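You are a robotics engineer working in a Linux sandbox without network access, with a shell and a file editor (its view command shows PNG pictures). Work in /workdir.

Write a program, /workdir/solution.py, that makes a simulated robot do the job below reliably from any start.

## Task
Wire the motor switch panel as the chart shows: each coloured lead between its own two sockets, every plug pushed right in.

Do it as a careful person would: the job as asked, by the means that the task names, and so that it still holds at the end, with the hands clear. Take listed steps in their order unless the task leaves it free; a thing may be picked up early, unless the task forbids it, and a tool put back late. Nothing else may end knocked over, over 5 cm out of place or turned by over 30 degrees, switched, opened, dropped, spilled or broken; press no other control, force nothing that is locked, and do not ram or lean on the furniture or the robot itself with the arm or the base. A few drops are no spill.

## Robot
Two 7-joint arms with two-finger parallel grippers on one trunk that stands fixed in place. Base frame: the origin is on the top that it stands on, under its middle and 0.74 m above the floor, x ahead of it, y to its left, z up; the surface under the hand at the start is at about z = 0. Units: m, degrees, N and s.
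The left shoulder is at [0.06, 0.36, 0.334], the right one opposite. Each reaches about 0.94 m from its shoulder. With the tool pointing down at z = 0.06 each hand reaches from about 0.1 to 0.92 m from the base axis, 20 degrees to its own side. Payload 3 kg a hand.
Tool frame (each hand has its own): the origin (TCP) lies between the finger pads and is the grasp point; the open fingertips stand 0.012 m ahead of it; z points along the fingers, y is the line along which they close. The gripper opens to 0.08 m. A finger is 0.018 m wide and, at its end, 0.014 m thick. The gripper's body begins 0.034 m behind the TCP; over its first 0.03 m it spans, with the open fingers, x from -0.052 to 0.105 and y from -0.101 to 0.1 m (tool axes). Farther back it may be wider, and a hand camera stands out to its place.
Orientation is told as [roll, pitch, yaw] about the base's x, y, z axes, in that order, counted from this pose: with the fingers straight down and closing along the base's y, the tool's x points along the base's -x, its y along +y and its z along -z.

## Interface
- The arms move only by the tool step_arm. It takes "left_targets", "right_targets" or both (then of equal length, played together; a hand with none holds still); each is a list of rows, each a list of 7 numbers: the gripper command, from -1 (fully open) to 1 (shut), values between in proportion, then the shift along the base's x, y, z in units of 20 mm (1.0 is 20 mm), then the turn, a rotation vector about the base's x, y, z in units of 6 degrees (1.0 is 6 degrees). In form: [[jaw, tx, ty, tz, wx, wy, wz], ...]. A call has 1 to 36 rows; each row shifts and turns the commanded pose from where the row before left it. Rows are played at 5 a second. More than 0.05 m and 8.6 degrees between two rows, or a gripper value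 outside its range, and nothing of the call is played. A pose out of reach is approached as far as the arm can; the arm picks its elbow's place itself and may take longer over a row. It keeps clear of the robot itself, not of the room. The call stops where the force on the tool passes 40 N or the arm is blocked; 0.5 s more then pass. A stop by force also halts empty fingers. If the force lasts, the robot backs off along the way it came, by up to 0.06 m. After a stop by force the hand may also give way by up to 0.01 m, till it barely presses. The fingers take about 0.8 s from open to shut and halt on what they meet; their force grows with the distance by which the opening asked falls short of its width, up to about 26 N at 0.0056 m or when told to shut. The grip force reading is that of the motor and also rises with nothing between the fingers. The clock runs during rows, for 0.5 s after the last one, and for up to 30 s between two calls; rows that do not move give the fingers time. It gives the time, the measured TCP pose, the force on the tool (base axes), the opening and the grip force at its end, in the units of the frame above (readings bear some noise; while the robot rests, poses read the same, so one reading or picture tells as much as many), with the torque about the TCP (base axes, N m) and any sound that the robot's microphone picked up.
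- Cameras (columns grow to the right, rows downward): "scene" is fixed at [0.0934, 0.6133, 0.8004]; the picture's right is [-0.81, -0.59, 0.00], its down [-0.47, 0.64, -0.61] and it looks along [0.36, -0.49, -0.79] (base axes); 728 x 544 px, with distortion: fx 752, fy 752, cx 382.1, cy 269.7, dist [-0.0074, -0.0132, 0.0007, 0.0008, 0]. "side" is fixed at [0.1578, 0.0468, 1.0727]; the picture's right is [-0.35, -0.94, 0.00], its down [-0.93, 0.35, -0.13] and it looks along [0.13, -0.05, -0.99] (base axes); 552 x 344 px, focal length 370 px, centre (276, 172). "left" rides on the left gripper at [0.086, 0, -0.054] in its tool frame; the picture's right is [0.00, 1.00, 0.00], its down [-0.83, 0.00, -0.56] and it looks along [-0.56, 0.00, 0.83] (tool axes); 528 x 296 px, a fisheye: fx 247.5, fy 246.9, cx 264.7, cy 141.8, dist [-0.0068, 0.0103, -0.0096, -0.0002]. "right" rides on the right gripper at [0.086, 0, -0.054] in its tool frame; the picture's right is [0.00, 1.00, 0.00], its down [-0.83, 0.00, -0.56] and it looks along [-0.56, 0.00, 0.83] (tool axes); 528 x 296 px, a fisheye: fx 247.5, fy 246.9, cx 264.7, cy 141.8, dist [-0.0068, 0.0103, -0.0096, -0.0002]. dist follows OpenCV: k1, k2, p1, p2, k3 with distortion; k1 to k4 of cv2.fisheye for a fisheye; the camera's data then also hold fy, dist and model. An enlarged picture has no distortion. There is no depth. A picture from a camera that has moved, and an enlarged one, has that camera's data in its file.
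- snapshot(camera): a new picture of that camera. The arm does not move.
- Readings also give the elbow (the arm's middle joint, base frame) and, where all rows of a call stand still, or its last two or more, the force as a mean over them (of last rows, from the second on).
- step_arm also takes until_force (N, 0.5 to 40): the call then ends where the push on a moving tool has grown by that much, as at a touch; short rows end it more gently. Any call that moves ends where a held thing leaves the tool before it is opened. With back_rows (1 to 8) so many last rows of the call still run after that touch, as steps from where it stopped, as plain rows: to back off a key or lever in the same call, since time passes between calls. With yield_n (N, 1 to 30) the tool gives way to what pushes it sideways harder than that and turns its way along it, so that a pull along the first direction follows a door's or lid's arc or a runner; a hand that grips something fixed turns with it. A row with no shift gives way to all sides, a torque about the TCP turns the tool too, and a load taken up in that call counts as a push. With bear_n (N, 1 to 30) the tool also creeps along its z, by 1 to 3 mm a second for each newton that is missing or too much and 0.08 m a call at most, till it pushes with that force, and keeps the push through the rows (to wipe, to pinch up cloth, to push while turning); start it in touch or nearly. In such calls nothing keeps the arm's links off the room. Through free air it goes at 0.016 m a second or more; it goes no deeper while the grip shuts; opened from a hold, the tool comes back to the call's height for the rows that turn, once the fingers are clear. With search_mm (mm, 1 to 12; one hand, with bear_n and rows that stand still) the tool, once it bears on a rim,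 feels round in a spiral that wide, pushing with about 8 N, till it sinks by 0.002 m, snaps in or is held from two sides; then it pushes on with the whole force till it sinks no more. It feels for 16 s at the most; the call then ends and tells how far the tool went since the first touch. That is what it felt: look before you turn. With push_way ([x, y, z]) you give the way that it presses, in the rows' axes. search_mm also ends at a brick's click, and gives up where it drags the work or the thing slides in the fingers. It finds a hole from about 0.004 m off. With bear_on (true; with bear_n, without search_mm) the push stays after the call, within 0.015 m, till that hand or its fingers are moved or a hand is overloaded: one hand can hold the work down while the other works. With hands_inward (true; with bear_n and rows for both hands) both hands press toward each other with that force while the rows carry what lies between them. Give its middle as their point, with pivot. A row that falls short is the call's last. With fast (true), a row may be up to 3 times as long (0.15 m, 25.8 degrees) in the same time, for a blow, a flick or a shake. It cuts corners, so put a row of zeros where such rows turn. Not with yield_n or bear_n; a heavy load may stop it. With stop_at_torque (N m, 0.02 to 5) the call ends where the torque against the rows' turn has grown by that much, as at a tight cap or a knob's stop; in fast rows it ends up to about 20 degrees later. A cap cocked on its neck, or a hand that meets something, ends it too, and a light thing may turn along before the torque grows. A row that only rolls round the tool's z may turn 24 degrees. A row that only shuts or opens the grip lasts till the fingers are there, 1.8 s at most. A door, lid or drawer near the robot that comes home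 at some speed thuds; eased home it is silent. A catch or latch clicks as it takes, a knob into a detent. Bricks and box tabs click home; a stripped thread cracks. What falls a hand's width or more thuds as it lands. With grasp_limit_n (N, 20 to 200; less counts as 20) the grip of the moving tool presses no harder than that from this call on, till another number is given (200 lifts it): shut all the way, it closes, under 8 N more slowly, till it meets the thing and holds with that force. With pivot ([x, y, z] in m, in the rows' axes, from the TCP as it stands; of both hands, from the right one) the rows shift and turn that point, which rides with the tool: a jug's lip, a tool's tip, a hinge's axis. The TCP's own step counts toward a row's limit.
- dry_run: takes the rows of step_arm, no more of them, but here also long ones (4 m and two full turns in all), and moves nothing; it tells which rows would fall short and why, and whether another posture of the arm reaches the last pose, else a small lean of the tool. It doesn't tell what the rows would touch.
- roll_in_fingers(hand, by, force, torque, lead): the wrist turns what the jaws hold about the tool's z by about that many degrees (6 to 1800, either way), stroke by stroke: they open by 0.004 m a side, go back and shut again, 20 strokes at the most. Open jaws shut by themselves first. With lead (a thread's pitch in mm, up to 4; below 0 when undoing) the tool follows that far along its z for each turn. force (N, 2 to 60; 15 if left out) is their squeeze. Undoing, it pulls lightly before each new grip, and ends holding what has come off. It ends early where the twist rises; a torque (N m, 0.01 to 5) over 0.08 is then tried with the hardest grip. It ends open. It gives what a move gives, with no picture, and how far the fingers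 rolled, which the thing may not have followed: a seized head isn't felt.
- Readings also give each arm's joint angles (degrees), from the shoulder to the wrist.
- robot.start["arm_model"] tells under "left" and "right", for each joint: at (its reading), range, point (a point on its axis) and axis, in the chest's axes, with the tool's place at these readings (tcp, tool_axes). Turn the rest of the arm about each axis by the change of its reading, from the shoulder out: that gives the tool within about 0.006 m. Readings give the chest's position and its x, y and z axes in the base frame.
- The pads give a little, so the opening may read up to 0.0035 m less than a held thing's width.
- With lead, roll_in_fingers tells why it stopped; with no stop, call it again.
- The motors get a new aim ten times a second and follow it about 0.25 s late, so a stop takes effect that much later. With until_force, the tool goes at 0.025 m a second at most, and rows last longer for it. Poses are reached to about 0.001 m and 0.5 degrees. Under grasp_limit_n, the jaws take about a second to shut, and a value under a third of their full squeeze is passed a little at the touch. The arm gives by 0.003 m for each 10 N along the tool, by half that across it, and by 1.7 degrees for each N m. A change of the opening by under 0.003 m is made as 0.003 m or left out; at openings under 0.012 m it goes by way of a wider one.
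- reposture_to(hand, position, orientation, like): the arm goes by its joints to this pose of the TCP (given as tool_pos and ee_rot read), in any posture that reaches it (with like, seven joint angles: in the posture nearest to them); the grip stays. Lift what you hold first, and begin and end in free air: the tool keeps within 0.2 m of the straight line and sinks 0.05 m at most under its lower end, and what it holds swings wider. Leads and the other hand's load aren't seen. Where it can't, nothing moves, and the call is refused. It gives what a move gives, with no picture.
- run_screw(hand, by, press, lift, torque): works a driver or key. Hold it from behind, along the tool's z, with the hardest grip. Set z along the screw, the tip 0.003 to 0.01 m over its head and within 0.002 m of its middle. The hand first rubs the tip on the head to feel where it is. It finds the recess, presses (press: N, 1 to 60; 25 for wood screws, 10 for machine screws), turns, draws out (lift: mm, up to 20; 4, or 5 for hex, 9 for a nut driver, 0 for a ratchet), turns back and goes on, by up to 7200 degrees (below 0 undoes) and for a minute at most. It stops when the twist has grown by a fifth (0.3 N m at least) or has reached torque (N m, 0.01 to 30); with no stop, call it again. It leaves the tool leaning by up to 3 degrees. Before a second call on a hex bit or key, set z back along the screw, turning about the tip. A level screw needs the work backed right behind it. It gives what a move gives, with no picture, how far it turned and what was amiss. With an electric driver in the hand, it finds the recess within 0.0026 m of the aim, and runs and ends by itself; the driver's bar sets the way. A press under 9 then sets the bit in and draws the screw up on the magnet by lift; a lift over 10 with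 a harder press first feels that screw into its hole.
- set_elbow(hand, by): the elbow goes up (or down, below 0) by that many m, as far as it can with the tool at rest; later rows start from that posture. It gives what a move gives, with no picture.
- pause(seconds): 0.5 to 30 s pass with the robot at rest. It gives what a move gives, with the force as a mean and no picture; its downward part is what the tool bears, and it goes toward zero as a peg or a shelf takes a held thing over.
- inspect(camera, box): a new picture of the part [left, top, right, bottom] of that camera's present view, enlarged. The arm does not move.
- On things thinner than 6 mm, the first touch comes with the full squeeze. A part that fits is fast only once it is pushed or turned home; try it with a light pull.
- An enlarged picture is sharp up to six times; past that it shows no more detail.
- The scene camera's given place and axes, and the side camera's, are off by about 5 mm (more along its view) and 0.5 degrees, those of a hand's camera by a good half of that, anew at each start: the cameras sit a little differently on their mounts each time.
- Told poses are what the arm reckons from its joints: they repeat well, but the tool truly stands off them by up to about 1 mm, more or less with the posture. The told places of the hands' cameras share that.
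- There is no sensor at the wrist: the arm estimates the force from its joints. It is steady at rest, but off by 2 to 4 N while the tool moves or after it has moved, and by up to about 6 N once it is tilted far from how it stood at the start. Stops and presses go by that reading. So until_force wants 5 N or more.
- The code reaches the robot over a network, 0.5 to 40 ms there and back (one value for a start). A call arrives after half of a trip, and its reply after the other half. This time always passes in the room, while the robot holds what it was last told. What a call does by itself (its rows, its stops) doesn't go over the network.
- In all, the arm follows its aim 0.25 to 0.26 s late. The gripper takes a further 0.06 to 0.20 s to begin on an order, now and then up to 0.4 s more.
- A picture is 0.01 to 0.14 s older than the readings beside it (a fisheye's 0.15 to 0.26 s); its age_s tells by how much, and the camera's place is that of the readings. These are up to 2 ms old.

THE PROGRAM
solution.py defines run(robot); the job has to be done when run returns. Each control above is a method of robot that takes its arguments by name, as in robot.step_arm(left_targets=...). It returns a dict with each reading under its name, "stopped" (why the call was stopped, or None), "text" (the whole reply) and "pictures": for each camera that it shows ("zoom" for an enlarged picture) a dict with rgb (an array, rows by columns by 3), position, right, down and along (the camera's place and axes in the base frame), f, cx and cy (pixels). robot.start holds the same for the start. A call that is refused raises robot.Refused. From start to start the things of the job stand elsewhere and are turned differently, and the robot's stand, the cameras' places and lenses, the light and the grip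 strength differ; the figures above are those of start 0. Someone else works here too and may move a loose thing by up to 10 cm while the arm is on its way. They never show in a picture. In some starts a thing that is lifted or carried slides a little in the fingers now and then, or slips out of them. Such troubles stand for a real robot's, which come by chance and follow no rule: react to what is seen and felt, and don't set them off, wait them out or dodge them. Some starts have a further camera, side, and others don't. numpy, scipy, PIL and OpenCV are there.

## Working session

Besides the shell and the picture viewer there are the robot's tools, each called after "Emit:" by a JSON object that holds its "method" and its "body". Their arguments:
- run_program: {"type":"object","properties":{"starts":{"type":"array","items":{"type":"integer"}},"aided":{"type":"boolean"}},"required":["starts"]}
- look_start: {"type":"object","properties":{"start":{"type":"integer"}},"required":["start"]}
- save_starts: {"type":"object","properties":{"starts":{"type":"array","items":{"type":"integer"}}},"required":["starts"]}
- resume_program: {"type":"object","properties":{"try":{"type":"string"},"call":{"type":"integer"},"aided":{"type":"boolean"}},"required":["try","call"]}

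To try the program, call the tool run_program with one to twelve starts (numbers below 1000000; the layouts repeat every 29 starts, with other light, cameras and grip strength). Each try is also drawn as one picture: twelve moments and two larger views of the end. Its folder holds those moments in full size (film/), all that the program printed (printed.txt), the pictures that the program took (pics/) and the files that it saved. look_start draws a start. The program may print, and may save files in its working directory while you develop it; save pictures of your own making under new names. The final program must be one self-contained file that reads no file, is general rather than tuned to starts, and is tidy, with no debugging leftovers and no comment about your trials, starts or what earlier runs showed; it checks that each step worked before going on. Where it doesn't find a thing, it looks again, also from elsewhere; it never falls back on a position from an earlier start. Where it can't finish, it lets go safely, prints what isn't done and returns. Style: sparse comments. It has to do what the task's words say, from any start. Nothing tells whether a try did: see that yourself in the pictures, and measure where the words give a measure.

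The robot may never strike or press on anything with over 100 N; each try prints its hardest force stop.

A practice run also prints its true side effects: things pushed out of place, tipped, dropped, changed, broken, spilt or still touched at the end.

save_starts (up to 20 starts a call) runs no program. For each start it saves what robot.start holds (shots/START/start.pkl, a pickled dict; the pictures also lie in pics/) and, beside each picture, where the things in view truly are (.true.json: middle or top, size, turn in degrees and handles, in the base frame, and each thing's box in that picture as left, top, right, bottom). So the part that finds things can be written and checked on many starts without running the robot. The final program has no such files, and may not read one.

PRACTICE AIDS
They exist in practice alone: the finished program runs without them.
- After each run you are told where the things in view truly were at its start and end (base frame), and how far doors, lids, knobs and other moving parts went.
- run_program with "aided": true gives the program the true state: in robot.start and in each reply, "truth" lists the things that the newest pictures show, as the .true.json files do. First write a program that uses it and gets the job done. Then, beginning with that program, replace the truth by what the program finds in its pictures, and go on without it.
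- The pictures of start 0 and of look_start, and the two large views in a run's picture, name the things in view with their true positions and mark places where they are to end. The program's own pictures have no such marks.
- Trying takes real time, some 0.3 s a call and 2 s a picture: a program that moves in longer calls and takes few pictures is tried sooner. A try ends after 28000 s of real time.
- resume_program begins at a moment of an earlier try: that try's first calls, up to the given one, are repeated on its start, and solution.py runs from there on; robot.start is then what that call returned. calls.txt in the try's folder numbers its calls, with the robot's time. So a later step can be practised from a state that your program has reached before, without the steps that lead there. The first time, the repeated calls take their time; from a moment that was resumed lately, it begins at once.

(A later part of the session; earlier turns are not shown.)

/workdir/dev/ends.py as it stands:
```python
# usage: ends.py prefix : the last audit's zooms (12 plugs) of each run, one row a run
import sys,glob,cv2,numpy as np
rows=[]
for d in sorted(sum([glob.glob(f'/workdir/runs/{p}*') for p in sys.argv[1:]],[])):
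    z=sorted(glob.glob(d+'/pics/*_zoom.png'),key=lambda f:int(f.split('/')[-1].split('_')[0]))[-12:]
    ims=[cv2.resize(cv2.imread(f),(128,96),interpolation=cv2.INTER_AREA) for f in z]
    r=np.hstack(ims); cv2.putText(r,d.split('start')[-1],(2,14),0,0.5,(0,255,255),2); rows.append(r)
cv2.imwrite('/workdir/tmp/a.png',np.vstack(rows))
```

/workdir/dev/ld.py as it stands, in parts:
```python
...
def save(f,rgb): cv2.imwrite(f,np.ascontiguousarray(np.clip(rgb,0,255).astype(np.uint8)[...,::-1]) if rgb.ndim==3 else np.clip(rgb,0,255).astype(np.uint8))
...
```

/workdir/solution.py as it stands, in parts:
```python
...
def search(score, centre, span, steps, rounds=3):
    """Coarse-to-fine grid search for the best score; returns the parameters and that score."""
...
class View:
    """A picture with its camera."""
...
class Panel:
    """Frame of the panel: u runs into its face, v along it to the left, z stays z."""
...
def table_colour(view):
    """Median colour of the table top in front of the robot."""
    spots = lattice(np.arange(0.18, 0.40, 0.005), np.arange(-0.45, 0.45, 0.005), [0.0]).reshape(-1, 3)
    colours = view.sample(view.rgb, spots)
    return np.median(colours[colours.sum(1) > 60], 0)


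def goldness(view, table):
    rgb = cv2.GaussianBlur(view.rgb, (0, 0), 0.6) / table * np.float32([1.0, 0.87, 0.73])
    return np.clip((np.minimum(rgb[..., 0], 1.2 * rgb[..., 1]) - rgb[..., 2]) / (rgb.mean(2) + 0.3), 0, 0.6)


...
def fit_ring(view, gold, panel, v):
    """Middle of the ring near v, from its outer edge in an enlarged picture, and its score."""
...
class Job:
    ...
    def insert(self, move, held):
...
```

Emit:
{"method": "run_program", "body": {"starts": [148,149,150,151,152,153,154,155,156,157]}}

```text
start 148: the program ran to its end; ended at 467 s after 323 calls; force stops 0; side effects: none; picture: runs/047_start148/film.png
truly, at the start (base frame, m): yellow link lead middle [0.265, 0.147, 0.003]; yellow plug middle [0.345, 0.177, 0.006], turned -85.0 degrees; yellow plug middle [0.349, 0.131, 0.006], turned -85.0 degrees; green link lead middle [0.296, 0.052, 0.003]; green plug middle [0.372, 0.09, 0.006], turned -77.0 degrees; green plug middle [0.382, 0.045, 0.006], turned -77.0 degrees; blue link lead middle [0.231, -0.109, 0.003]; blue plug middle [0.301, 0.022, 0.006], turned -75.0 degrees; blue plug middle [0.358, -0.186, 0.006], turned -75.0 degrees; red link lead middle [0.24, -0.268, 0.003]; red plug middle [0.317, -0.232, 0.006], turned -81.0 degrees; red plug middle [0.325, -0.278, 0.006], turned -81.0 degrees; black link lead middle [0.281, -0.338, 0.003]; black plug middle [0.365, -0.319, 0.006], turned -93.0 degrees; black plug middle [0.363, -0.365, 0.006], turned -93.0 degrees; white link lead middle [0.327, 0.324, 0.003]
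truly, at the end (base frame, m): yellow link lead middle [0.34, -0.104, 0.034]; yellow plug middle [0.42, -0.072, 0.05], turned -90.0 degrees; yellow plug middle [0.42, -0.136, 0.05], turned -90.0 degrees; green link lead middle [0.353, -0.299, 0.033]; green plug middle [0.42, -0.352, 0.05], turned -90.0 degrees; green plug middle [0.42, -0.25, 0.05], turned -90.0 degrees; blue link lead middle [0.342, -0.02, 0.028]; blue plug middle [0.42, 0.132, 0.05], turned -90.0 degrees; blue plug middle [0.42, -0.174, 0.05], turned -90.0 degrees; red link lead middle [0.353, 0.117, 0.038]; red plug middle [0.42, 0.068, 0.05], turned -90.0 degrees; red plug middle [0.42, 0.17, 0.05], turned -90.0 degrees; black link lead middle [0.342, -0.262, 0.036]; black plug middle [0.42, -0.212, 0.05], turned -90.0 degrees; black plug middle [0.42, -0.314, 0.05], turned -90.0 degrees; white link lead middle [0.34, -0.003, 0.034]
All six leads are wired and every plug is right in.

start 149: the program ran to its end; ended at 504 s after 345 calls; force stops 0; side effects: none; picture: runs/047_start149/film.png
truly, at the start (base frame, m): yellow link lead middle [0.214, 0.219, 0.003]; yellow plug middle [0.299, 0.223, 0.006], turned -102.0 degrees; yellow plug middle [0.29, 0.178, 0.006], turned -102.0 degrees; green link lead middle [0.292, 0.142, 0.003]; green plug middle [0.368, 0.181, 0.006], turned -78.0 degrees; green plug middle [0.377, 0.136, 0.006], turned -78.0 degrees; blue link lead middle [0.255, -0.051, 0.003]; blue plug middle [0.344, 0.068, 0.006], turned -84.0 degrees; blue plug middle [0.369, -0.146, 0.006], turned -84.0 degrees; red link lead middle [0.198, -0.109, 0.004]; red plug middle [0.279, -0.08, 0.006], turned -86.0 degrees; red plug middle [0.281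, -0.126, 0.006], turned -85.0 degrees; black link lead middle [0.282, -0.241, 0.003]; black plug middle [0.367, -0.236, 0.006], turned -102.0 degrees; black plug middle [0.358, -0.281, 0.006], turned -101.0 degrees; white link lead middle [0.249, 0.319, 0.003]
truly, at the end (base frame, m): yellow link lead middle [0.342, -0.056, 0.031]; yellow plug middle [0.42, -0.022, 0.05], turned -90.0 degrees; yellow plug middle [0.42, -0.086, 0.05], turned -90.0 degrees; green link lead middle [0.352, -0.249, 0.036]; green plug middle [0.42, -0.302, 0.05], turned -90.0 degrees; green plug middle [0.42, -0.2, 0.05], turned -90.0 degrees; blue link lead middle [0.341, 0.029, 0.028]; blue plug middle [0.42, 0.182, 0.05], turned -90.0 degrees; blue plug middle [0.42, -0.124, 0.05], turned -90.0 degrees; red link lead middle [0.353, 0.168, 0.036]; red plug middle [0.42, 0.118, 0.05], turned -91.0 degrees; red plug middle [0.42, 0.22, 0.05], turned -90.0 degrees; black link lead middle [0.342, -0.212, 0.036]; black plug middle [0.42, -0.162, 0.05], turned -90.0 degrees; black plug middle [0.42, -0.264, 0.05], turned -89.0 degrees; white link lead middle [0.34, 0.048, 0.035]
All six leads are wired and every plug is right in.

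start 150: the program ran to its end; ended at 474 s after 326 calls; force stops 0; side effects: none; picture: runs/047_start150/film.png
truly, at the start (base frame, m): yellow link lead middle [0.222, 0.203, 0.003]; yellow plug middle [0.304, 0.227, 0.006], turned -89.0 degrees; yellow plug middle [0.305, 0.181, 0.006], turned -89.0 degrees; green link lead middle [0.202, 0.053, 0.003]; green plug middle [0.283, 0.081, 0.006], turned -86.0 degrees; green plug middle [0.286, 0.035, 0.006], turned -86.0 degrees; blue link lead middle [0.272, -0.044, 0.003]; blue plug middle [0.386, 0.051, 0.006], turned -97.0 degrees; blue plug middle [0.361, -0.163, 0.006], turned -97.0 degrees; red link lead middle [0.249, -0.243, 0.003]; red plug middle [0.326, -0.207, 0.006], turned -81.0 degrees; red plug middle [0.334, -0.253, 0.006], turned -81.0 degrees; black link lead middle [0.265, -0.343, 0.003]; black plug middle [0.343, -0.309, 0.006], turned -82.0 degrees; black plug middle [0.35, -0.354, 0.006], turned -82.0 degrees; white link lead middle [0.245, 0.341, 0.003]
truly, at the end (base frame, m): yellow link lead middle [0.341, -0.054, 0.033]; yellow plug middle [0.42, -0.022, 0.05], turned -90.0 degrees; yellow plug middle [0.42, -0.086, 0.05], turned -90.0 degrees; green link lead middle [0.353, -0.25, 0.035]; green plug middle [0.42, -0.302, 0.05], turned -90.0 degrees; green plug middle [0.42, -0.2, 0.05], turned -89.0 degrees; blue link lead middle [0.342, 0.03, 0.028]; blue plug middle [0.42, 0.182, 0.05], turned -90.0 degrees; blue plug middle [0.42, -0.124, 0.05], turned -90.0 degrees; red link lead middle [0.353, 0.167, 0.037]; red plug middle [0.42, 0.118, 0.05], turned -90.0 degrees; red plug middle [0.42, 0.22, 0.05], turned -90.0 degrees; black link lead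 middle [0.342, -0.212, 0.035]; black plug middle [0.42, -0.162, 0.05], turned -90.0 degrees; black plug middle [0.42, -0.264, 0.05], turned -89.0 degrees; white link lead middle [0.34, 0.048, 0.036]
All six leads are wired and every plug is right in.

start 151: the program ran to its end; ended at 468 s after 326 calls; force stops 0; side effects: none; picture: runs/047_start151/film.png
truly, at the start (base frame, m): yellow link lead middle [0.204, 0.156, 0.003]; yellow plug middle [0.286, 0.182, 0.006], turned -88.0 degrees; yellow plug middle [0.288, 0.136, 0.006], turned -88.0 degrees; green link lead middle [0.285, 0.121, 0.003]; green plug middle [0.356, 0.168, 0.006], turned -72.0 degrees; green plug middle [0.37, 0.125, 0.006], turned -72.0 degrees; blue link lead middle [0.246, -0.076, 0.003]; blue plug middle [0.315, 0.056, 0.006], turned -74.0 degrees; blue plug middle [0.375, -0.15, 0.006], turned -74.0 degrees; red link lead middle [0.252, -0.217, 0.003]; red plug middle [0.335, -0.199, 0.006], turned -94.0 degrees; red plug middle [0.332, -0.245, 0.006], turned -93.0 degrees; black link lead middle [0.262, -0.382, 0.003]; black plug middle [0.336, -0.338, 0.006], turned -75.0 degrees; black plug middle [0.348, -0.383, 0.006], turned -75.0 degrees; white link lead middle [0.246, 0.283, 0.003]
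truly, at the end (base frame, m): yellow link lead middle [0.341, -0.056, 0.032]; yellow plug middle [0.42, -0.022, 0.05], turned -90.0 degrees; yellow plug middle [0.42, -0.086, 0.05], turned -90.0 degrees; green link lead middle [0.352, -0.25, 0.036]; green plug middle [0.42, -0.302, 0.05], turned -90.0 degrees; green plug middle [0.42, -0.2, 0.05], turned -89.0 degrees; blue link lead middle [0.341, 0.03, 0.028]; blue plug middle [0.42, 0.182, 0.05], turned -90.0 degrees; blue plug middle [0.42, -0.124, 0.05], turned -90.0 degrees; red link lead middle [0.353, 0.167, 0.038]; red plug middle [0.42, 0.118, 0.05], turned -90.0 degrees; red plug middle [0.42, 0.22, 0.05], turned -90.0 degrees; black link lead middle [0.342, -0.213, 0.035]; black plug middle [0.42, -0.162, 0.05], turned -90.0 degrees; black plug middle [0.42, -0.264, 0.05], turned -89.0 degrees; white link lead middle [0.34, 0.048, 0.036]
All six leads are wired and every plug is right in.

start 152: the program ran to its end; ended at 505 s after 342 calls; force stops 0; side effects: none; picture: runs/047_start152/film.png
truly, at the start (base frame, m): yellow link lead middle [0.27, 0.311, 0.003]; yellow plug middle [0.353, 0.335, 0.006], turned -89.0 degrees; yellow plug middle [0.354, 0.289, 0.006], turned -89.0 degrees; green link lead middle [0.288, 0.239, 0.003]; green plug middle [0.373, 0.241, 0.006], turned -104.0 degrees; green plug middle [0.362, 0.196, 0.006], turned -104.0 degrees; blue link lead middle [0.212, 0.048, 0.004]; blue plug middle [0.325, 0.144, 0.006], turned -95.0 degrees; blue plug middle [0.304, -0.07, 0.006], turned -98.0 degrees; red link lead middle [0.237, -0.043, 0.003]; red plug middle [0.29, 0.025, 0.006], turned -53.0 degrees; red plug middle [0.316, -0.013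, 0.006], turned -54.0 degrees; black link lead middle [0.28, -0.2, 0.003]; black plug middle [0.365, -0.204, 0.006], turned -108.0 degrees; black plug middle [0.351, -0.248, 0.006], turned -108.0 degrees; white link lead middle [0.393, 0.477, 0.003]
truly, at the end (base frame, m): yellow link lead middle [0.341, 0.046, 0.033]; yellow plug middle [0.42, 0.078, 0.05], turned -90.0 degrees; yellow plug middle [0.42, 0.014, 0.05], turned -90.0 degrees; green link lead middle [0.352, -0.149, 0.036]; green plug middle [0.42, -0.202, 0.05], turned -90.0 degrees; green plug middle [0.42, -0.1, 0.05], turned -89.0 degrees; blue link lead middle [0.342, 0.13, 0.028]; blue plug middle [0.42, 0.282, 0.05], turned -90.0 degrees; blue plug middle [0.42, -0.024, 0.05], turned -90.0 degrees; red link lead middle [0.353, 0.267, 0.035]; red plug middle [0.42, 0.218, 0.05], turned -90.0 degrees; red plug middle [0.42, 0.32, 0.05], turned -90.0 degrees; black link lead middle [0.343, -0.112, 0.034]; black plug middle [0.42, -0.062, 0.05], turned -90.0 degrees; black plug middle [0.42, -0.164, 0.05], turned -90.0 degrees; white link lead middle [0.34, 0.148, 0.034]
All six leads are wired and every plug is right in.

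start 153: the program ran to its end; ended at 494 s after 334 calls; force stops 0; side effects: none; picture: runs/047_start153/film.png
truly, at the start (base frame, m): yellow link lead middle [0.203, 0.155, 0.003]; yellow plug middle [0.284, 0.181, 0.006], turned -87.0 degrees; yellow plug middle [0.286, 0.138, 0.006], turned -85.0 degrees; green link lead middle [0.288, 0.104, 0.003]; green plug middle [0.365, 0.141, 0.006], turned -79.0 degrees; green plug middle [0.373, 0.096, 0.006], turned -80.0 degrees; blue link lead middle [0.227, -0.053, 0.003]; blue plug middle [0.303, 0.075, 0.006], turned -77.0 degrees; blue plug middle [0.351, -0.134, 0.006], turned -77.0 degrees; red link lead middle [0.284, -0.24, 0.005]; red plug middle [0.356, -0.191, 0.006], turned -68.0 degrees; red plug middle [0.366, -0.23, 0.006], turned -68.0 degrees; black link lead middle [0.29, -0.296, 0.004]; black plug middle [0.368, -0.329, 0.006], turned -125.0 degrees; black plug middle [0.349, -0.355, 0.006], turned -120.0 degrees; white link lead middle [0.347, 0.326, 0.003]
truly, at the end (base frame, m): yellow link lead middle [0.342, -0.058, 0.032]; yellow plug middle [0.42, -0.022, 0.05], turned -90.0 degrees; yellow plug middle [0.42, -0.086, 0.05], turned -90.0 degrees; green link lead middle [0.351, -0.25, 0.038]; green plug middle [0.42, -0.302, 0.05], turned -90.0 degrees; green plug middle [0.42, -0.2, 0.05], turned -89.0 degrees; blue link lead middle [0.342, 0.03, 0.027]; blue plug middle [0.42, 0.182, 0.05], turned -90.0 degrees; blue plug middle [0.42, -0.124, 0.05], turned -90.0 degrees; red link lead middle [0.353, 0.168, 0.037]; red plug middle [0.42, 0.118, 0.05], turned -91.0 degrees; red plug middle [0.42, 0.22, 0.05], turned -90.0 degrees; black link lead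 middle [0.341, -0.213, 0.04]; black plug middle [0.42, -0.264, 0.05], turned 90.0 degrees; black plug middle [0.42, -0.162, 0.05], turned 90.0 degrees; white link lead middle [0.34, 0.048, 0.034]
Trying again: the fingers met something beside the yellow lead
All six leads are wired and every plug is right in.

start 154: the program ran to its end; ended at 504 s after 341 calls; force stops 0; side effects: none; picture: runs/047_start154/film.png
truly, at the start (base frame, m): yellow link lead middle [0.232, 0.2, 0.003]; yellow plug middle [0.314, 0.222, 0.006], turned -90.0 degrees; yellow plug middle [0.314, 0.176, 0.006], turned -90.0 degrees; green link lead middle [0.243, 0.123, 0.003]; green plug middle [0.327, 0.142, 0.006], turned -93.0 degrees; green plug middle [0.325, 0.096, 0.006], turned -93.0 degrees; blue link lead middle [0.215, -0.07, 0.003]; blue plug middle [0.295, 0.056, 0.006], turned -79.0 degrees; blue plug middle [0.336, -0.155, 0.006], turned -79.0 degrees; red link lead middle [0.258, -0.238, 0.003]; red plug middle [0.333, -0.199, 0.006], turned -78.0 degrees; red plug middle [0.343, -0.244, 0.006], turned -78.0 degrees; black link lead middle [0.249, -0.331, 0.003]; black plug middle [0.325, -0.292, 0.006], turned -78.0 degrees; black plug middle [0.335, -0.337, 0.006], turned -78.0 degrees; white link lead middle [0.353, 0.327, 0.003]
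truly, at the end (base frame, m): yellow link lead middle [0.341, -0.055, 0.034]; yellow plug middle [0.42, -0.022, 0.05], turned -90.0 degrees; yellow plug middle [0.42, -0.086, 0.05], turned -90.0 degrees; green link lead middle [0.353, -0.249, 0.036]; green plug middle [0.42, -0.302, 0.05], turned -90.0 degrees; green plug middle [0.42, -0.2, 0.05], turned -90.0 degrees; blue link lead middle [0.342, 0.03, 0.027]; blue plug middle [0.42, 0.182, 0.05], turned -90.0 degrees; blue plug middle [0.42, -0.124, 0.05], turned -90.0 degrees; red link lead middle [0.353, 0.167, 0.037]; red plug middle [0.42, 0.118, 0.05], turned -91.0 degrees; red plug middle [0.42, 0.22, 0.05], turned -90.0 degrees; black link lead middle [0.342, -0.212, 0.035]; black plug middle [0.42, -0.162, 0.05], turned -90.0 degrees; black plug middle [0.42, -0.264, 0.05], turned -90.0 degrees; white link lead middle [0.343, 0.046, 0.029]
All six leads are wired and every plug is right in.

start 155: the program ran to its end; ended at 479 s after 326 calls; force stops 0; side effects: none; picture: runs/047_start155/film.png
truly, at the start (base frame, m): yellow link lead middle [0.274, 0.289, 0.003]; yellow plug middle [0.36, 0.295, 0.006], turned -102.0 degrees; yellow plug middle [0.35, 0.25, 0.006], turned -102.0 degrees; green link lead middle [0.197, 0.105, 0.006]; green plug middle [0.28, 0.127, 0.006], turned -90.0 degrees; green plug middle [0.28, 0.082, 0.006], turned -90.0 degrees; blue link lead middle [0.241, 0.085, 0.003]; blue plug middle [0.356, 0.179, 0.006], turned -97.0 degrees; blue plug middle [0.33, -0.035, 0.006], turned -97.0 degrees; red link lead middle [0.232, -0.194, 0.003]; red plug middle [0.308, -0.158, 0.006], turned -80.0 degrees; red plug middle [0.317, -0.193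, 0.006], turned -75.0 degrees; black link lead middle [0.233, -0.283, 0.003]; black plug middle [0.318, -0.273, 0.006], turned -97.0 degrees; black plug middle [0.312, -0.315, 0.006], turned -96.0 degrees; white link lead middle [0.367, 0.435, 0.003]
truly, at the end (base frame, m): yellow link lead middle [0.341, -0.004, 0.033]; yellow plug middle [0.42, 0.028, 0.05], turned -90.0 degrees; yellow plug middle [0.42, -0.036, 0.05], turned -90.0 degrees; green link lead middle [0.353, -0.2, 0.036]; green plug middle [0.42, -0.252, 0.05], turned -90.0 degrees; green plug middle [0.42, -0.15, 0.05], turned -90.0 degrees; blue link lead middle [0.342, 0.08, 0.028]; blue plug middle [0.42, 0.232, 0.05], turned -90.0 degrees; blue plug middle [0.42, -0.074, 0.05], turned -90.0 degrees; red link lead middle [0.353, 0.217, 0.037]; red plug middle [0.42, 0.168, 0.05], turned -90.0 degrees; red plug middle [0.42, 0.27, 0.05], turned -90.0 degrees; black link lead middle [0.342, -0.162, 0.035]; black plug middle [0.42, -0.112, 0.05], turned -90.0 degrees; black plug middle [0.42, -0.214, 0.05], turned -90.0 degrees; white link lead middle [0.34, 0.098, 0.035]
All six leads are wired and every plug is right in.

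start 156: the program ran to its end; ended at 465 s after 324 calls; force stops 0; side effects: none; picture: runs/047_start156/film.png
truly, at the start (base frame, m): yellow link lead middle [0.279, 0.202, 0.003]; yellow plug middle [0.354, 0.243, 0.006], turned -77.0 degrees; yellow plug middle [0.365, 0.198, 0.006], turned -77.0 degrees; green link lead middle [0.276, 0.123, 0.003]; green plug middle [0.355, 0.156, 0.006], turned -83.0 degrees; green plug middle [0.361, 0.11, 0.006], turned -83.0 degrees; blue link lead middle [0.26, -0.019, 0.003]; blue plug middle [0.376, 0.073, 0.006], turned -98.0 degrees; blue plug middle [0.346, -0.14, 0.006], turned -98.0 degrees; red link lead middle [0.259, -0.2, 0.003]; red plug middle [0.344, -0.2, 0.006], turned -105.0 degrees; red plug middle [0.332, -0.244, 0.006], turned -105.0 degrees; black link lead middle [0.243, -0.292, 0.003]; black plug middle [0.326, -0.314, 0.006], turned -120.0 degrees; black plug middle [0.303, -0.354, 0.006], turned -120.0 degrees; white link lead middle [0.31, 0.3, 0.003]
truly, at the end (base frame, m): yellow link lead middle [0.341, -0.054, 0.033]; yellow plug middle [0.42, -0.022, 0.05], turned -90.0 degrees; yellow plug middle [0.42, -0.086, 0.05], turned -90.0 degrees; green link lead middle [0.352, -0.25, 0.036]; green plug middle [0.42, -0.302, 0.05], turned -90.0 degrees; green plug middle [0.42, -0.2, 0.05], turned -89.0 degrees; blue link lead middle [0.342, 0.03, 0.028]; blue plug middle [0.42, 0.182, 0.05], turned -90.0 degrees; blue plug middle [0.42, -0.124, 0.05], turned -90.0 degrees; red link lead middle [0.353, 0.168, 0.037]; red plug middle [0.42, 0.118, 0.05], turned -90.0 degrees; red plug middle [0.42, 0.22, 0.05], turned -90.0 degrees; black link lead middle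 [0.342, -0.212, 0.036]; black plug middle [0.42, -0.162, 0.05], turned -90.0 degrees; black plug middle [0.42, -0.264, 0.05], turned -90.0 degrees; white link lead middle [0.34, 0.048, 0.035]
All six leads are wired and every plug is right in.

start 157: the program ran to its end; ended at 460 s after 324 calls; force stops 0; side effects: none; picture: runs/047_start157/film.png
truly, at the start (base frame, m): yellow link lead middle [0.244, 0.133, 0.003]; yellow plug middle [0.314, 0.182, 0.006], turned -70.0 degrees; yellow plug middle [0.33, 0.14, 0.006], turned -70.0 degrees; green link lead middle [0.23, 0.074, 0.003]; green plug middle [0.312, 0.099, 0.006], turned -88.0 degrees; green plug middle [0.313, 0.053, 0.006], turned -89.0 degrees; blue link lead middle [0.218, -0.12, 0.003]; blue plug middle [0.305, 0.0, 0.006], turned -82.0 degrees; blue plug middle [0.334, -0.213, 0.006], turned -82.0 degrees; red link lead middle [0.237, -0.283, 0.003]; red plug middle [0.319, -0.262, 0.006], turned -92.0 degrees; red plug middle [0.318, -0.308, 0.006], turned -91.0 degrees; black link lead middle [0.267, -0.399, 0.003]; black plug middle [0.348, -0.37, 0.006], turned -86.0 degrees; black plug middle [0.352, -0.416, 0.006], turned -85.0 degrees; white link lead middle [0.275, 0.29, 0.003]
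truly, at the end (base frame, m): yellow link lead middle [0.34, -0.105, 0.035]; yellow plug middle [0.42, -0.072, 0.05], turned -90.0 degrees; yellow plug middle [0.42, -0.136, 0.05], turned -90.0 degrees; green link lead middle [0.353, -0.299, 0.034]; green plug middle [0.42, -0.352, 0.05], turned -90.0 degrees; green plug middle [0.42, -0.25, 0.05], turned -89.0 degrees; blue link lead middle [0.341, -0.02, 0.029]; blue plug middle [0.42, 0.132, 0.05], turned -90.0 degrees; blue plug middle [0.42, -0.174, 0.05], turned -90.0 degrees; red link lead middle [0.353, 0.117, 0.038]; red plug middle [0.42, 0.068, 0.05], turned -91.0 degrees; red plug middle [0.42, 0.17, 0.05], turned -90.0 degrees; black link lead middle [0.343, -0.262, 0.035]; black plug middle [0.42, -0.212, 0.05], turned -90.0 degrees; black plug middle [0.42, -0.314, 0.05], turned -90.0 degrees; white link lead middle [0.34, -0.002, 0.036]
All six leads are wired and every plug is right in.
```

```bash
cd /workdir && python3 dev/ends.py 046 && cp tmp/a.png tmp/e46.png && python3 dev/ends.py 047 && cp tmp/a.png tmp/e47.png; ls runs/046_start171/pics | grep png | tr '\n' ' '
```

```text
000_left.png 000_right.png 000_scene.png 000_side.png 002_left.png 003_right.png 006_left.png 007_right.png 009_right.png 012_left.png 013_right.png 017_left.png 037_left.png 038_right.png 042_right.png 058_left.png 059_right.png 063_right.png 080_left.png 081_right.png 085_right.png 092_zoom.png 094_zoom.png 104_left.png 105_right.png 109_right.png 116_zoom.png 118_zoom.png 128_left.png 129_right.png 133_right.png 145_zoom.png 147_zoom.png 157_left.png 158_right.png 161_right.png 168_zoom.png 170_zoom.png 180_left.png 181_right.png 185_left.png 194_zoom.png 196_zoom.png 206_left.png 207_right.png 210_right.png 217_zoom.png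 219_zoom.png 228_left.png 229_right.png 233_left.png 242_zoom.png 244_zoom.png 254_left.png 255_right.png 258_left.png 264_zoom.png 266_zoom.png 276_left.png 277_right.png 280_left.png 289_zoom.png 291_zoom.png 301_left.png 302_right.png 305_left.png 311_zoom.png 313_zoom.png 321_left.png 322_right.png 325_right.png 332_zoom.png 334_zoom.png 345_zoom.png 348_zoom.png 363_left.png 364_right.png 365_zoom.png 366_zoom.png 367_zoom.png 368_zoom.png 369_zoom.png 370_zoom.png 371_zoom.png 372_zoom.png 373_zoom.png 375_left.png 376_right.png 379_right.png 385_zoom.png 387_zoom.png 397_zoom.png 399_zoom.png 414_left.png 415_right.png 418_right.png 425_zoom.png 427_zoom.png 438_left.png 439_right.png 442_right.png 448_zoom.png 450_zoom.png 461_left.png 462_right.png 465_left.png 473_zoom.png 475_zoom.png 485_left.png 486_right.png 489_left.png 495_zoom.png 497_zoom.png 506_left.png 507_right.png 508_zoom.png 509_zoom.png 510_zoom.png 511_zoom.png 512_zoom.png 513_zoom.png 514_zoom.png 515_zoom.png 516_zoom.png 517_zoom.png 518_zoom.png 519_zoom.png 
```

View /workdir/tmp/e46.png

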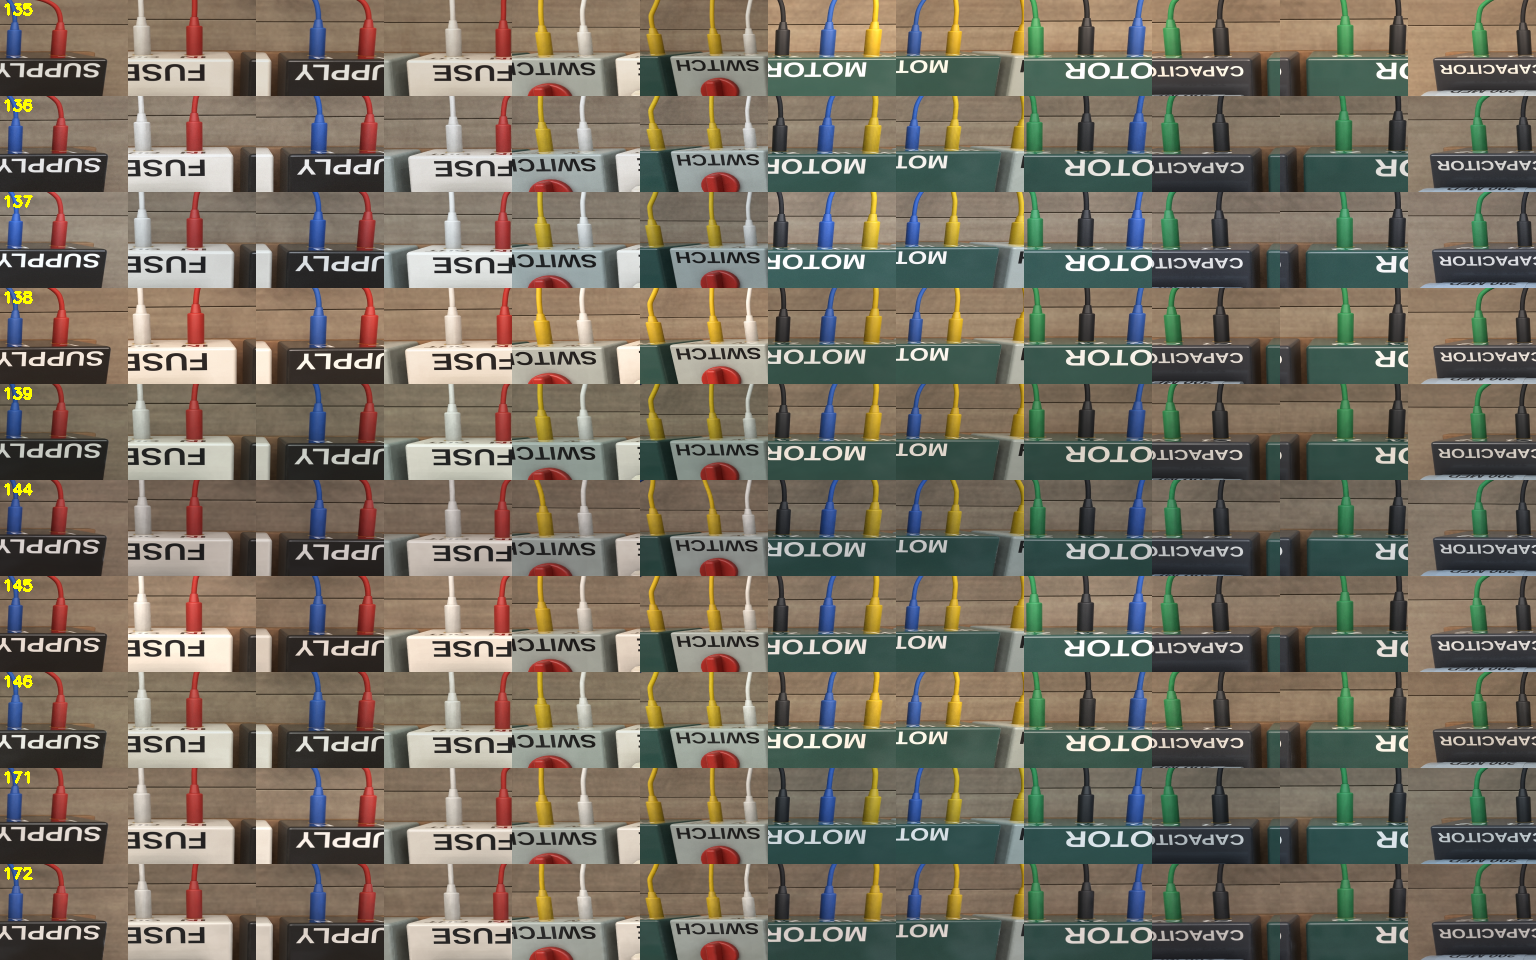

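View /workdir/tmp/e47.png

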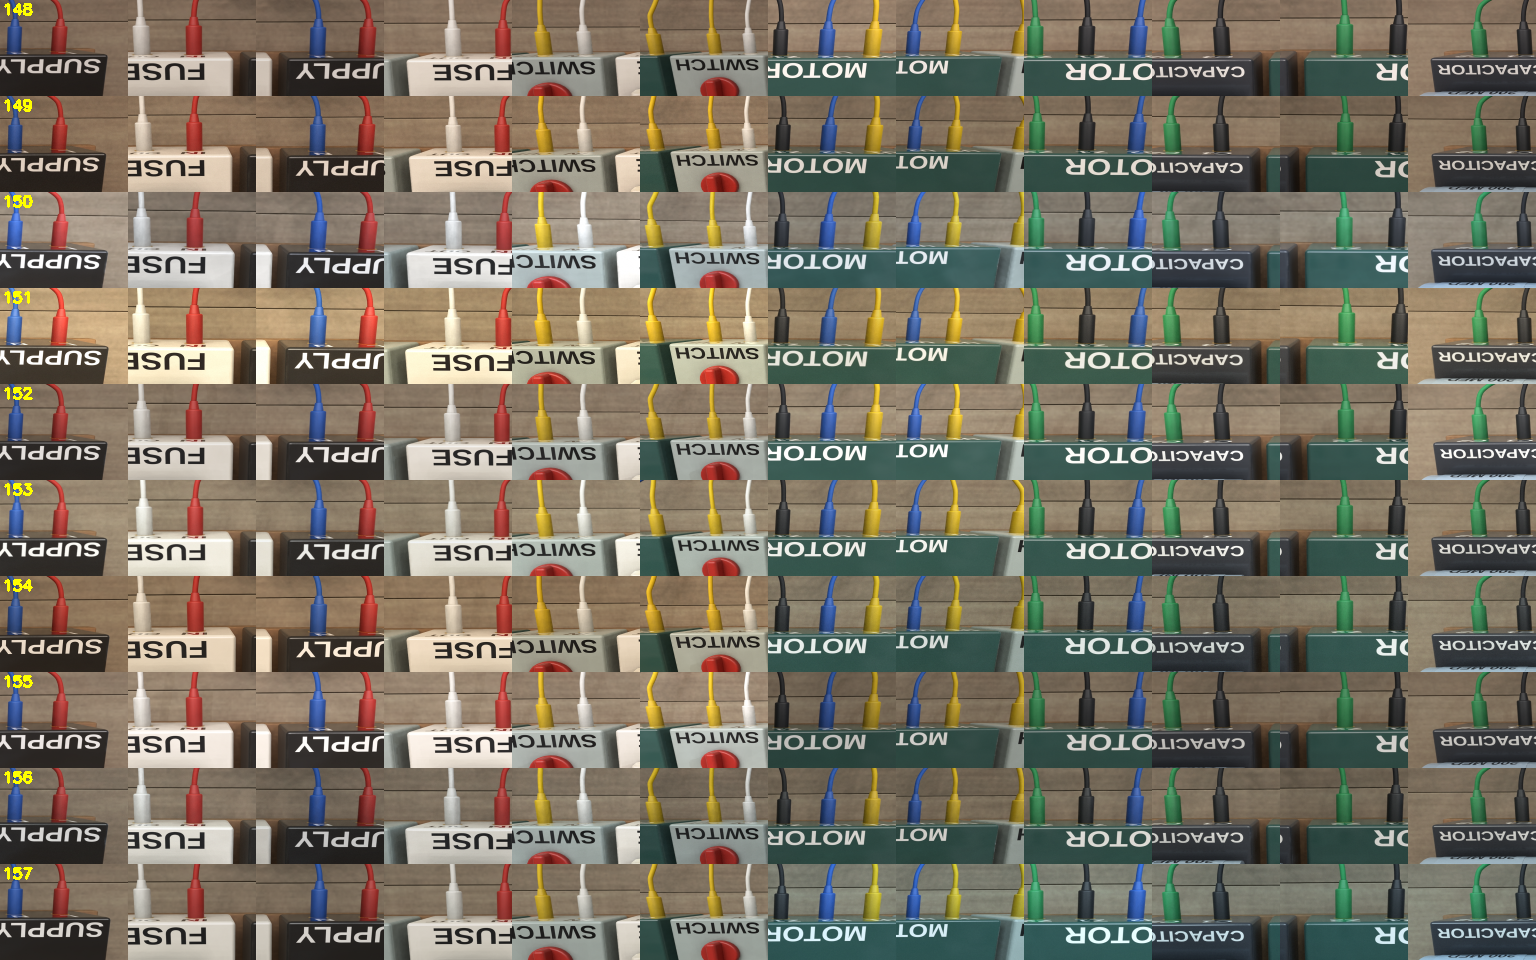

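```bash
cd /workdir && python3 - <<'EOF'
from PIL import Image, ImageDraw
names=['301_left','305_left','311_zoom','313_zoom','321_left','325_right','332_zoom','345_zoom','363_left','379_right','385_zoom','397_zoom','414_left','418_right','425_zoom','438_left']
W,H=440,260
im=Image.new('RGB',(W*4,H*4))
for i,n in enumerate(names):
    p=Image.open(f'runs/046_start171/pics/{n}.png').convert('RGB').resize((W,H)); ImageDraw.Draw(p).text((5,5),n,fill='yellow'); im.paste(p,(i%4*W,i//4*H))
im.save('tmp/a.png')
EOF
```

```text
(no output)
```

View /workdir/tmp/a.png

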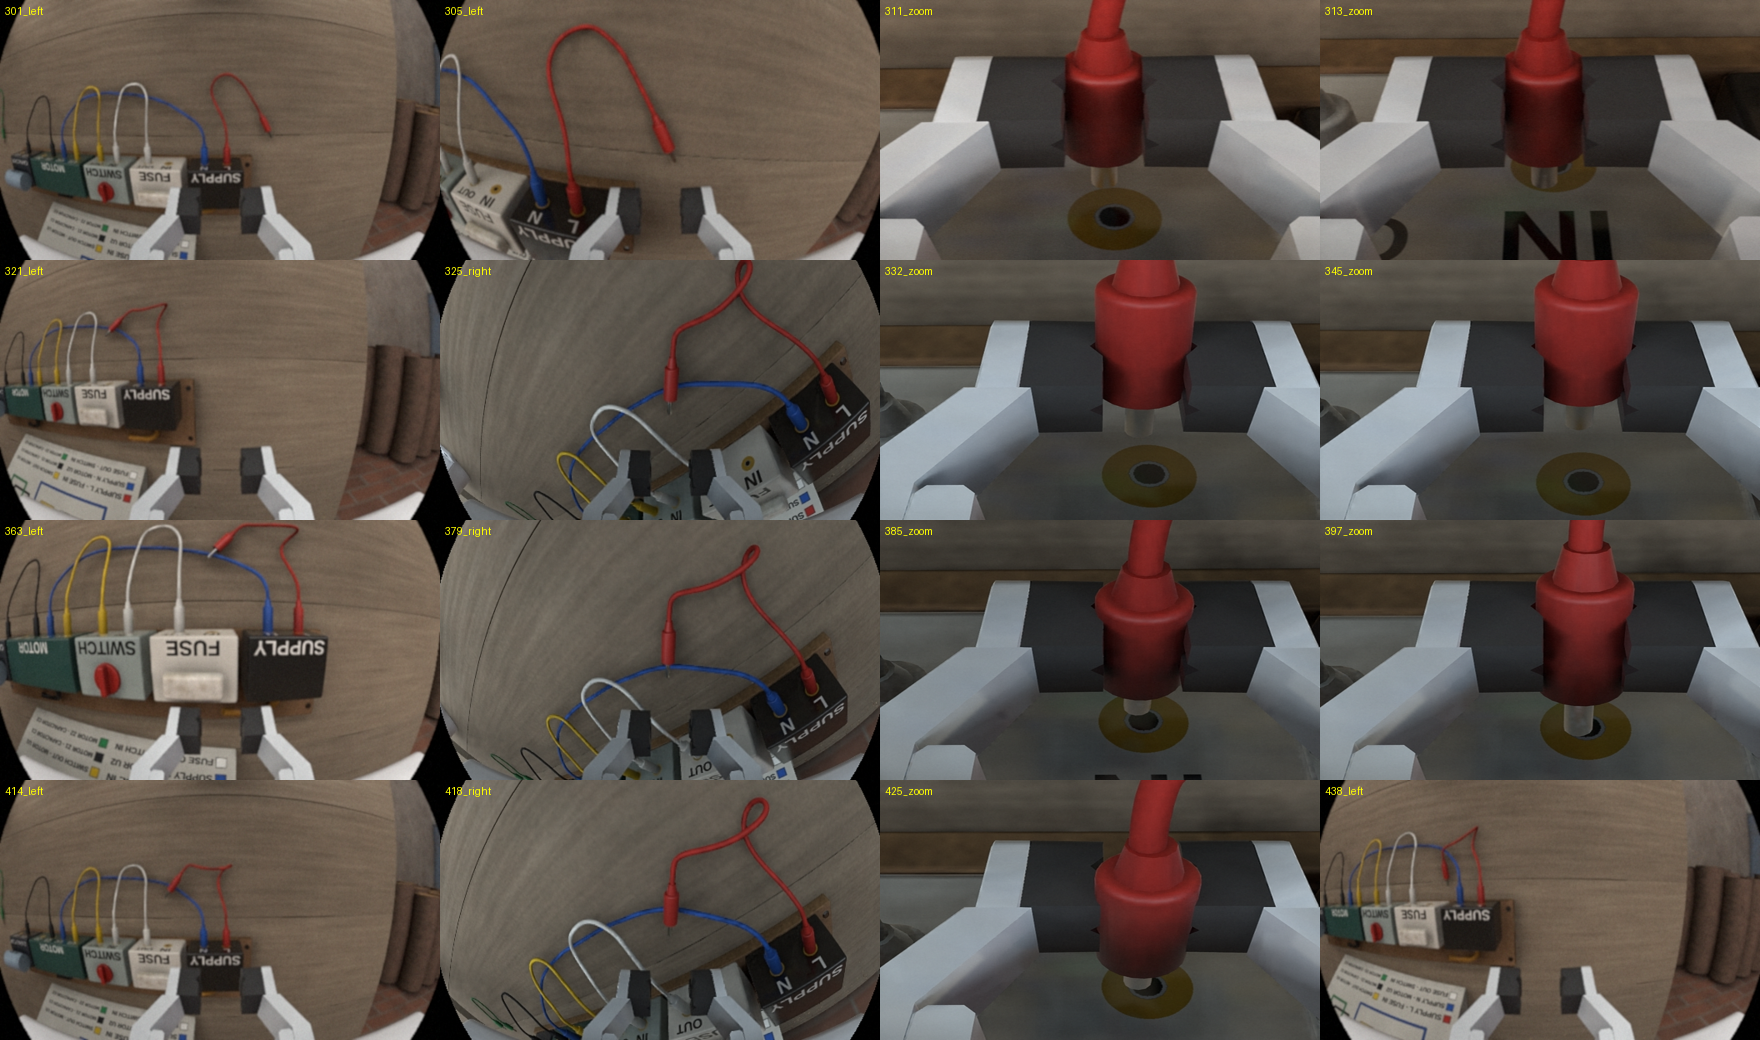

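```bash
cd /workdir && grep -n "^def \|^class " src/b_calib.py src/c_panel.py src/e_leads.py | tr '\n' ' '; echo; python3 - <<'EOF'
import re
s=open('solution.py').read()
for name in ('table_colour','goldness','fit_ring','fit_held_plug'):
    m=re.search(r'^def %s\(.*?(?=^\n\n)'%name,s,re.S|re.M); print(m.group(0))
EOF
cat runs/046_start171/pics/311_zoom.json; grep -n "inspect" runs/046_start171/calls.txt | sed -n 17,22p
```

```text
src/b_calib.py:1:def mount_error(view, position, axes): src/c_panel.py:1:class Panel: src/c_panel.py:20:def table_colour(view): src/c_panel.py:27:def goldness(view, table): src/c_panel.py:32:def ring_score(view, gold, centres, yaw=0.0): src/c_panel.py:40:def find_ring(view, gold, panel, v): src/c_panel.py:47:def fit_ring(view, gold, panel, v): src/c_panel.py:60:def find_panel(views): src/e_leads.py:1:def colour_maps(view, table, ignore): src/e_leads.py:26:def outline_table(): src/e_leads.py:35:def arc(station, radius, start, stop, count): src/e_leads.py:46:def plug_axis(poses): src/e_leads.py:52:def plug_outline(view, poses, table=OUTLINE): src/e_leads.py:68:def plug_score(view, image, poses, margin): src/e_leads.py:85:def girth(view, image, pose): src/e_leads.py:91:def log_colours(view, margin): src/e_leads.py:95:def across(view, image, poses, table, offsets): src/e_leads.py:101:def fit_held_plug(view, backed, expected): src/e_leads.py:135:def find_seated_plug(view, image, panel, v): src/e_leads.py:141:def fit_seated_plug(view, rough): src/e_leads.py:152:def shortfalls(depths): 
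def table_colour(view):
    """Median colour of the table top in front of the robot."""
    spots = lattice(np.arange(0.18, 0.40, 0.005), np.arange(-0.45, 0.45, 0.005), [0.0]).reshape(-1, 3)
    colours = view.sample(view.rgb, spots)
    return np.median(colours[colours.sum(1) > 60], 0)

def goldness(view, table):
    rgb = cv2.GaussianBlur(view.rgb, (0, 0), 0.6) / table * np.float32([1.0, 0.87, 0.73])
    return np.clip((np.minimum(rgb[..., 0], 1.2 * rgb[..., 1]) - rgb[..., 2]) / (rgb.mean(2) + 0.3), 0, 0.6)

def fit_ring(view, gold, panel, v):
    """Middle of the ring near v, from its outer edge in an enlarged picture, and its score."""
    turns = np.linspace(0, 2 * np.pi, 32, endpoint=False)[:, None]
    circle = np.cos(turns) * panel.left + np.sin(turns) * UP

    def edge(uvz):
        inner, outer = (view.sample(gold, panel.place(uvz)[:, None] + (RING + r) * circle) for r in (-0.0004, 0.0004))
        return (inner - outer).mean(1)

    spot, score = search(edge, [0, v, SOCKET_Z], [0, 0.006, 0.006], [1, 31, 31])
    return panel.place(spot), score

def fit_held_plug(view, backed, expected):
    """Pose of the plug between the pads, and how well its outline shows.
    In the picture backed the hand holds it before a gold ring, which sets off its front rim."""
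    basis = np.zeros((4, 5))
    basis[:, :3] = [unit(expected[3]), unit(expected[3] + np.pi / 2), UP, -0.5 * GRIP_AT * UP]
    basis[3, 4] = 1
    weight = np.where((FLANKS[3] == 0) & (FLANKS[0] > -0.012), 0.3, 1.0)
    ray = (expected[:3] - view.origin) / np.linalg.norm(expected[:3] - view.origin)

    def scorer(margin):
        image = log_colours(view, margin)
        image = np.dstack([image, np.clip((log_colours(backed, margin) - image) @ np.float32([1, 0, -1]), 0, 0.6)])

        def score(changes):
            poses = expected + changes @ basis
            flanks = np.subtract(*across(view, image, poses, FLANKS, (-margin, margin)))
            flanks = np.linalg.norm(flanks[..., :3], axis=-1)
            rim = np.subtract(*across(view, image, poses, FRONT_RIM, (margin, -margin)))
            front = np.linalg.norm(rim[..., :3].reshape(len(poses), 2, -1, 3).mean(2), axis=-1).min(1)
            inner, ridge, outer = across(view, image, poses, REAR_GLEAM, (-0.0007, 0, 0.0007))
            gleam = (ridge - 0.35 * inner - 0.65 * outer)[..., :3].mean((1, 2))
            gold = (np.subtract(*across(view, image, poses, PIN_END, (-0.001, 0.0012))) @ [1, 0, -1, 0]).min(1).clip(0)
            pin_shows = np.clip((np.arccos(plug_axis(poses) @ ray) - 0.5) / 0.12, 0, 1)
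            doubt = np.log1p((changes / [0.004, 0.001, 0.001, 0.07]) ** 2) @ [0.02, 0.01, 0.04, 0.01]
            return (0.4 * np.tanh(flanks / 0.35) @ weight / weight.sum() + 0.3 * front / (front + 0.1)
                    + 0.6 * rim[..., 3].mean(1) + 0.3 * np.tanh(gleam / 0.25)
                    + 0.2 * pin_shows * (np.tanh(gold / 0.25) - 0.4) - doubt - 1.5 * changes[:, 3] ** 2)
        return score

    change, _ = search(scorer(0.0005), [-0.0045, 0, 0, 0], [0.0195, 0.0008, 0.005, 0.35], [27, 3, 21, 23], rounds=1)
    change, score = search(scorer(0.0003), change, [0.002, 0.0007, 0.001, 0.05], [9, 7, 9, 9], rounds=2)
    return expected + change @ basis, score

{"position": [0.2992, 0.2663, 0.1029], "right": [0.0065, 1.0, -0.0032], "down": [0.8254, -0.0036, 0.5645], "along": [0.5645, -0.0063, -0.8254], "f": 876.4, "cx": 266.8, "cy": -151.1, "age_s": 0.242}251:251 411.0 s inspect
253:253 412.2 s inspect
272:272 439.0 s inspect
274:274 440.2 s inspect
292:292 466.9 s inspect
294:294 468.1 s inspect
```

```bash
cd /workdir && cat > dev/t_lineup.py <<'EOF'
import sys, json, glob, os, numpy as np
from PIL import Image
sys.path.insert(0,'/workdir'); import importlib.util
spec=importlib.util.spec_from_file_location('S',sys.argv[1]); S=importlib.util.module_from_spec(spec); spec.loader.exec_module(S)
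def load(p):
    d=json.load(open(p[:-4]+'.json')); d['rgb']=np.array(Image.open(p).convert('RGB')); return d
for run in sys.argv[2:]:
    table={h:S.table_colour(S.View(load(glob.glob(f'{run}/pics/00[23]_{h}.png')[0]))) for h in S.HANDS}
    out=[]; hand=None; last=-9
    for p in sorted(glob.glob(f'{run}/pics/*.png')):
        n,kind=os.path.basename(p)[:-4].split('_'); n=int(n)
        if kind in S.HANDS: hand=kind
        if kind!='zoom': continue
        d=load(p)
        if abs(d['cy']+150)>40 or d['position'][2]>0.16: continue
        second=n-last<=3; last=n
        if second: continue
        view=S.View(d); face=0.43 if d['position'][0]>0.27 else 0.38
        panel=S.Panel(face,d['position'][1],0)
        ring,cl=S.fit_ring(view,S.goldness(view,table[hand]),panel,0.0)
        out.append(f'{n}:{cl:.2f}')
    print(run[5:],' '.join(out))
EOF
python3 dev/t_lineup.py solution.py runs/046_start171 runs/046_start172 runs/047_start152 runs/046_start144
```

```text
046_start171 92:0.07 116:0.06 145:0.40 168:0.49 194:0.42 217:0.45 242:0.49 264:0.51 289:0.32 311:0.37 332:0.34 345:0.35 385:0.35 397:0.32 425:0.25 448:0.43 473:0.52 495:0.57
046_start172 68:0.50 93:0.29 121:0.43 145:0.56 171:0.45 194:0.52 303:0.57 325:0.55 351:0.35 373:0.49 398:0.55 420:0.57
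047_start152 89:0.37 113:0.26 142:0.38 164:0.47 190:0.49 212:0.43 240:0.36 261:0.47 288:0.26 310:0.34 335:0.45 357:0.52
046_start144 67:0.31 91:0.38 122:0.44 144:0.47 170:0.42 193:0.40 218:0.26 240:0.51 265:0.35 288:0.37 314:0.39 337:0.42
```

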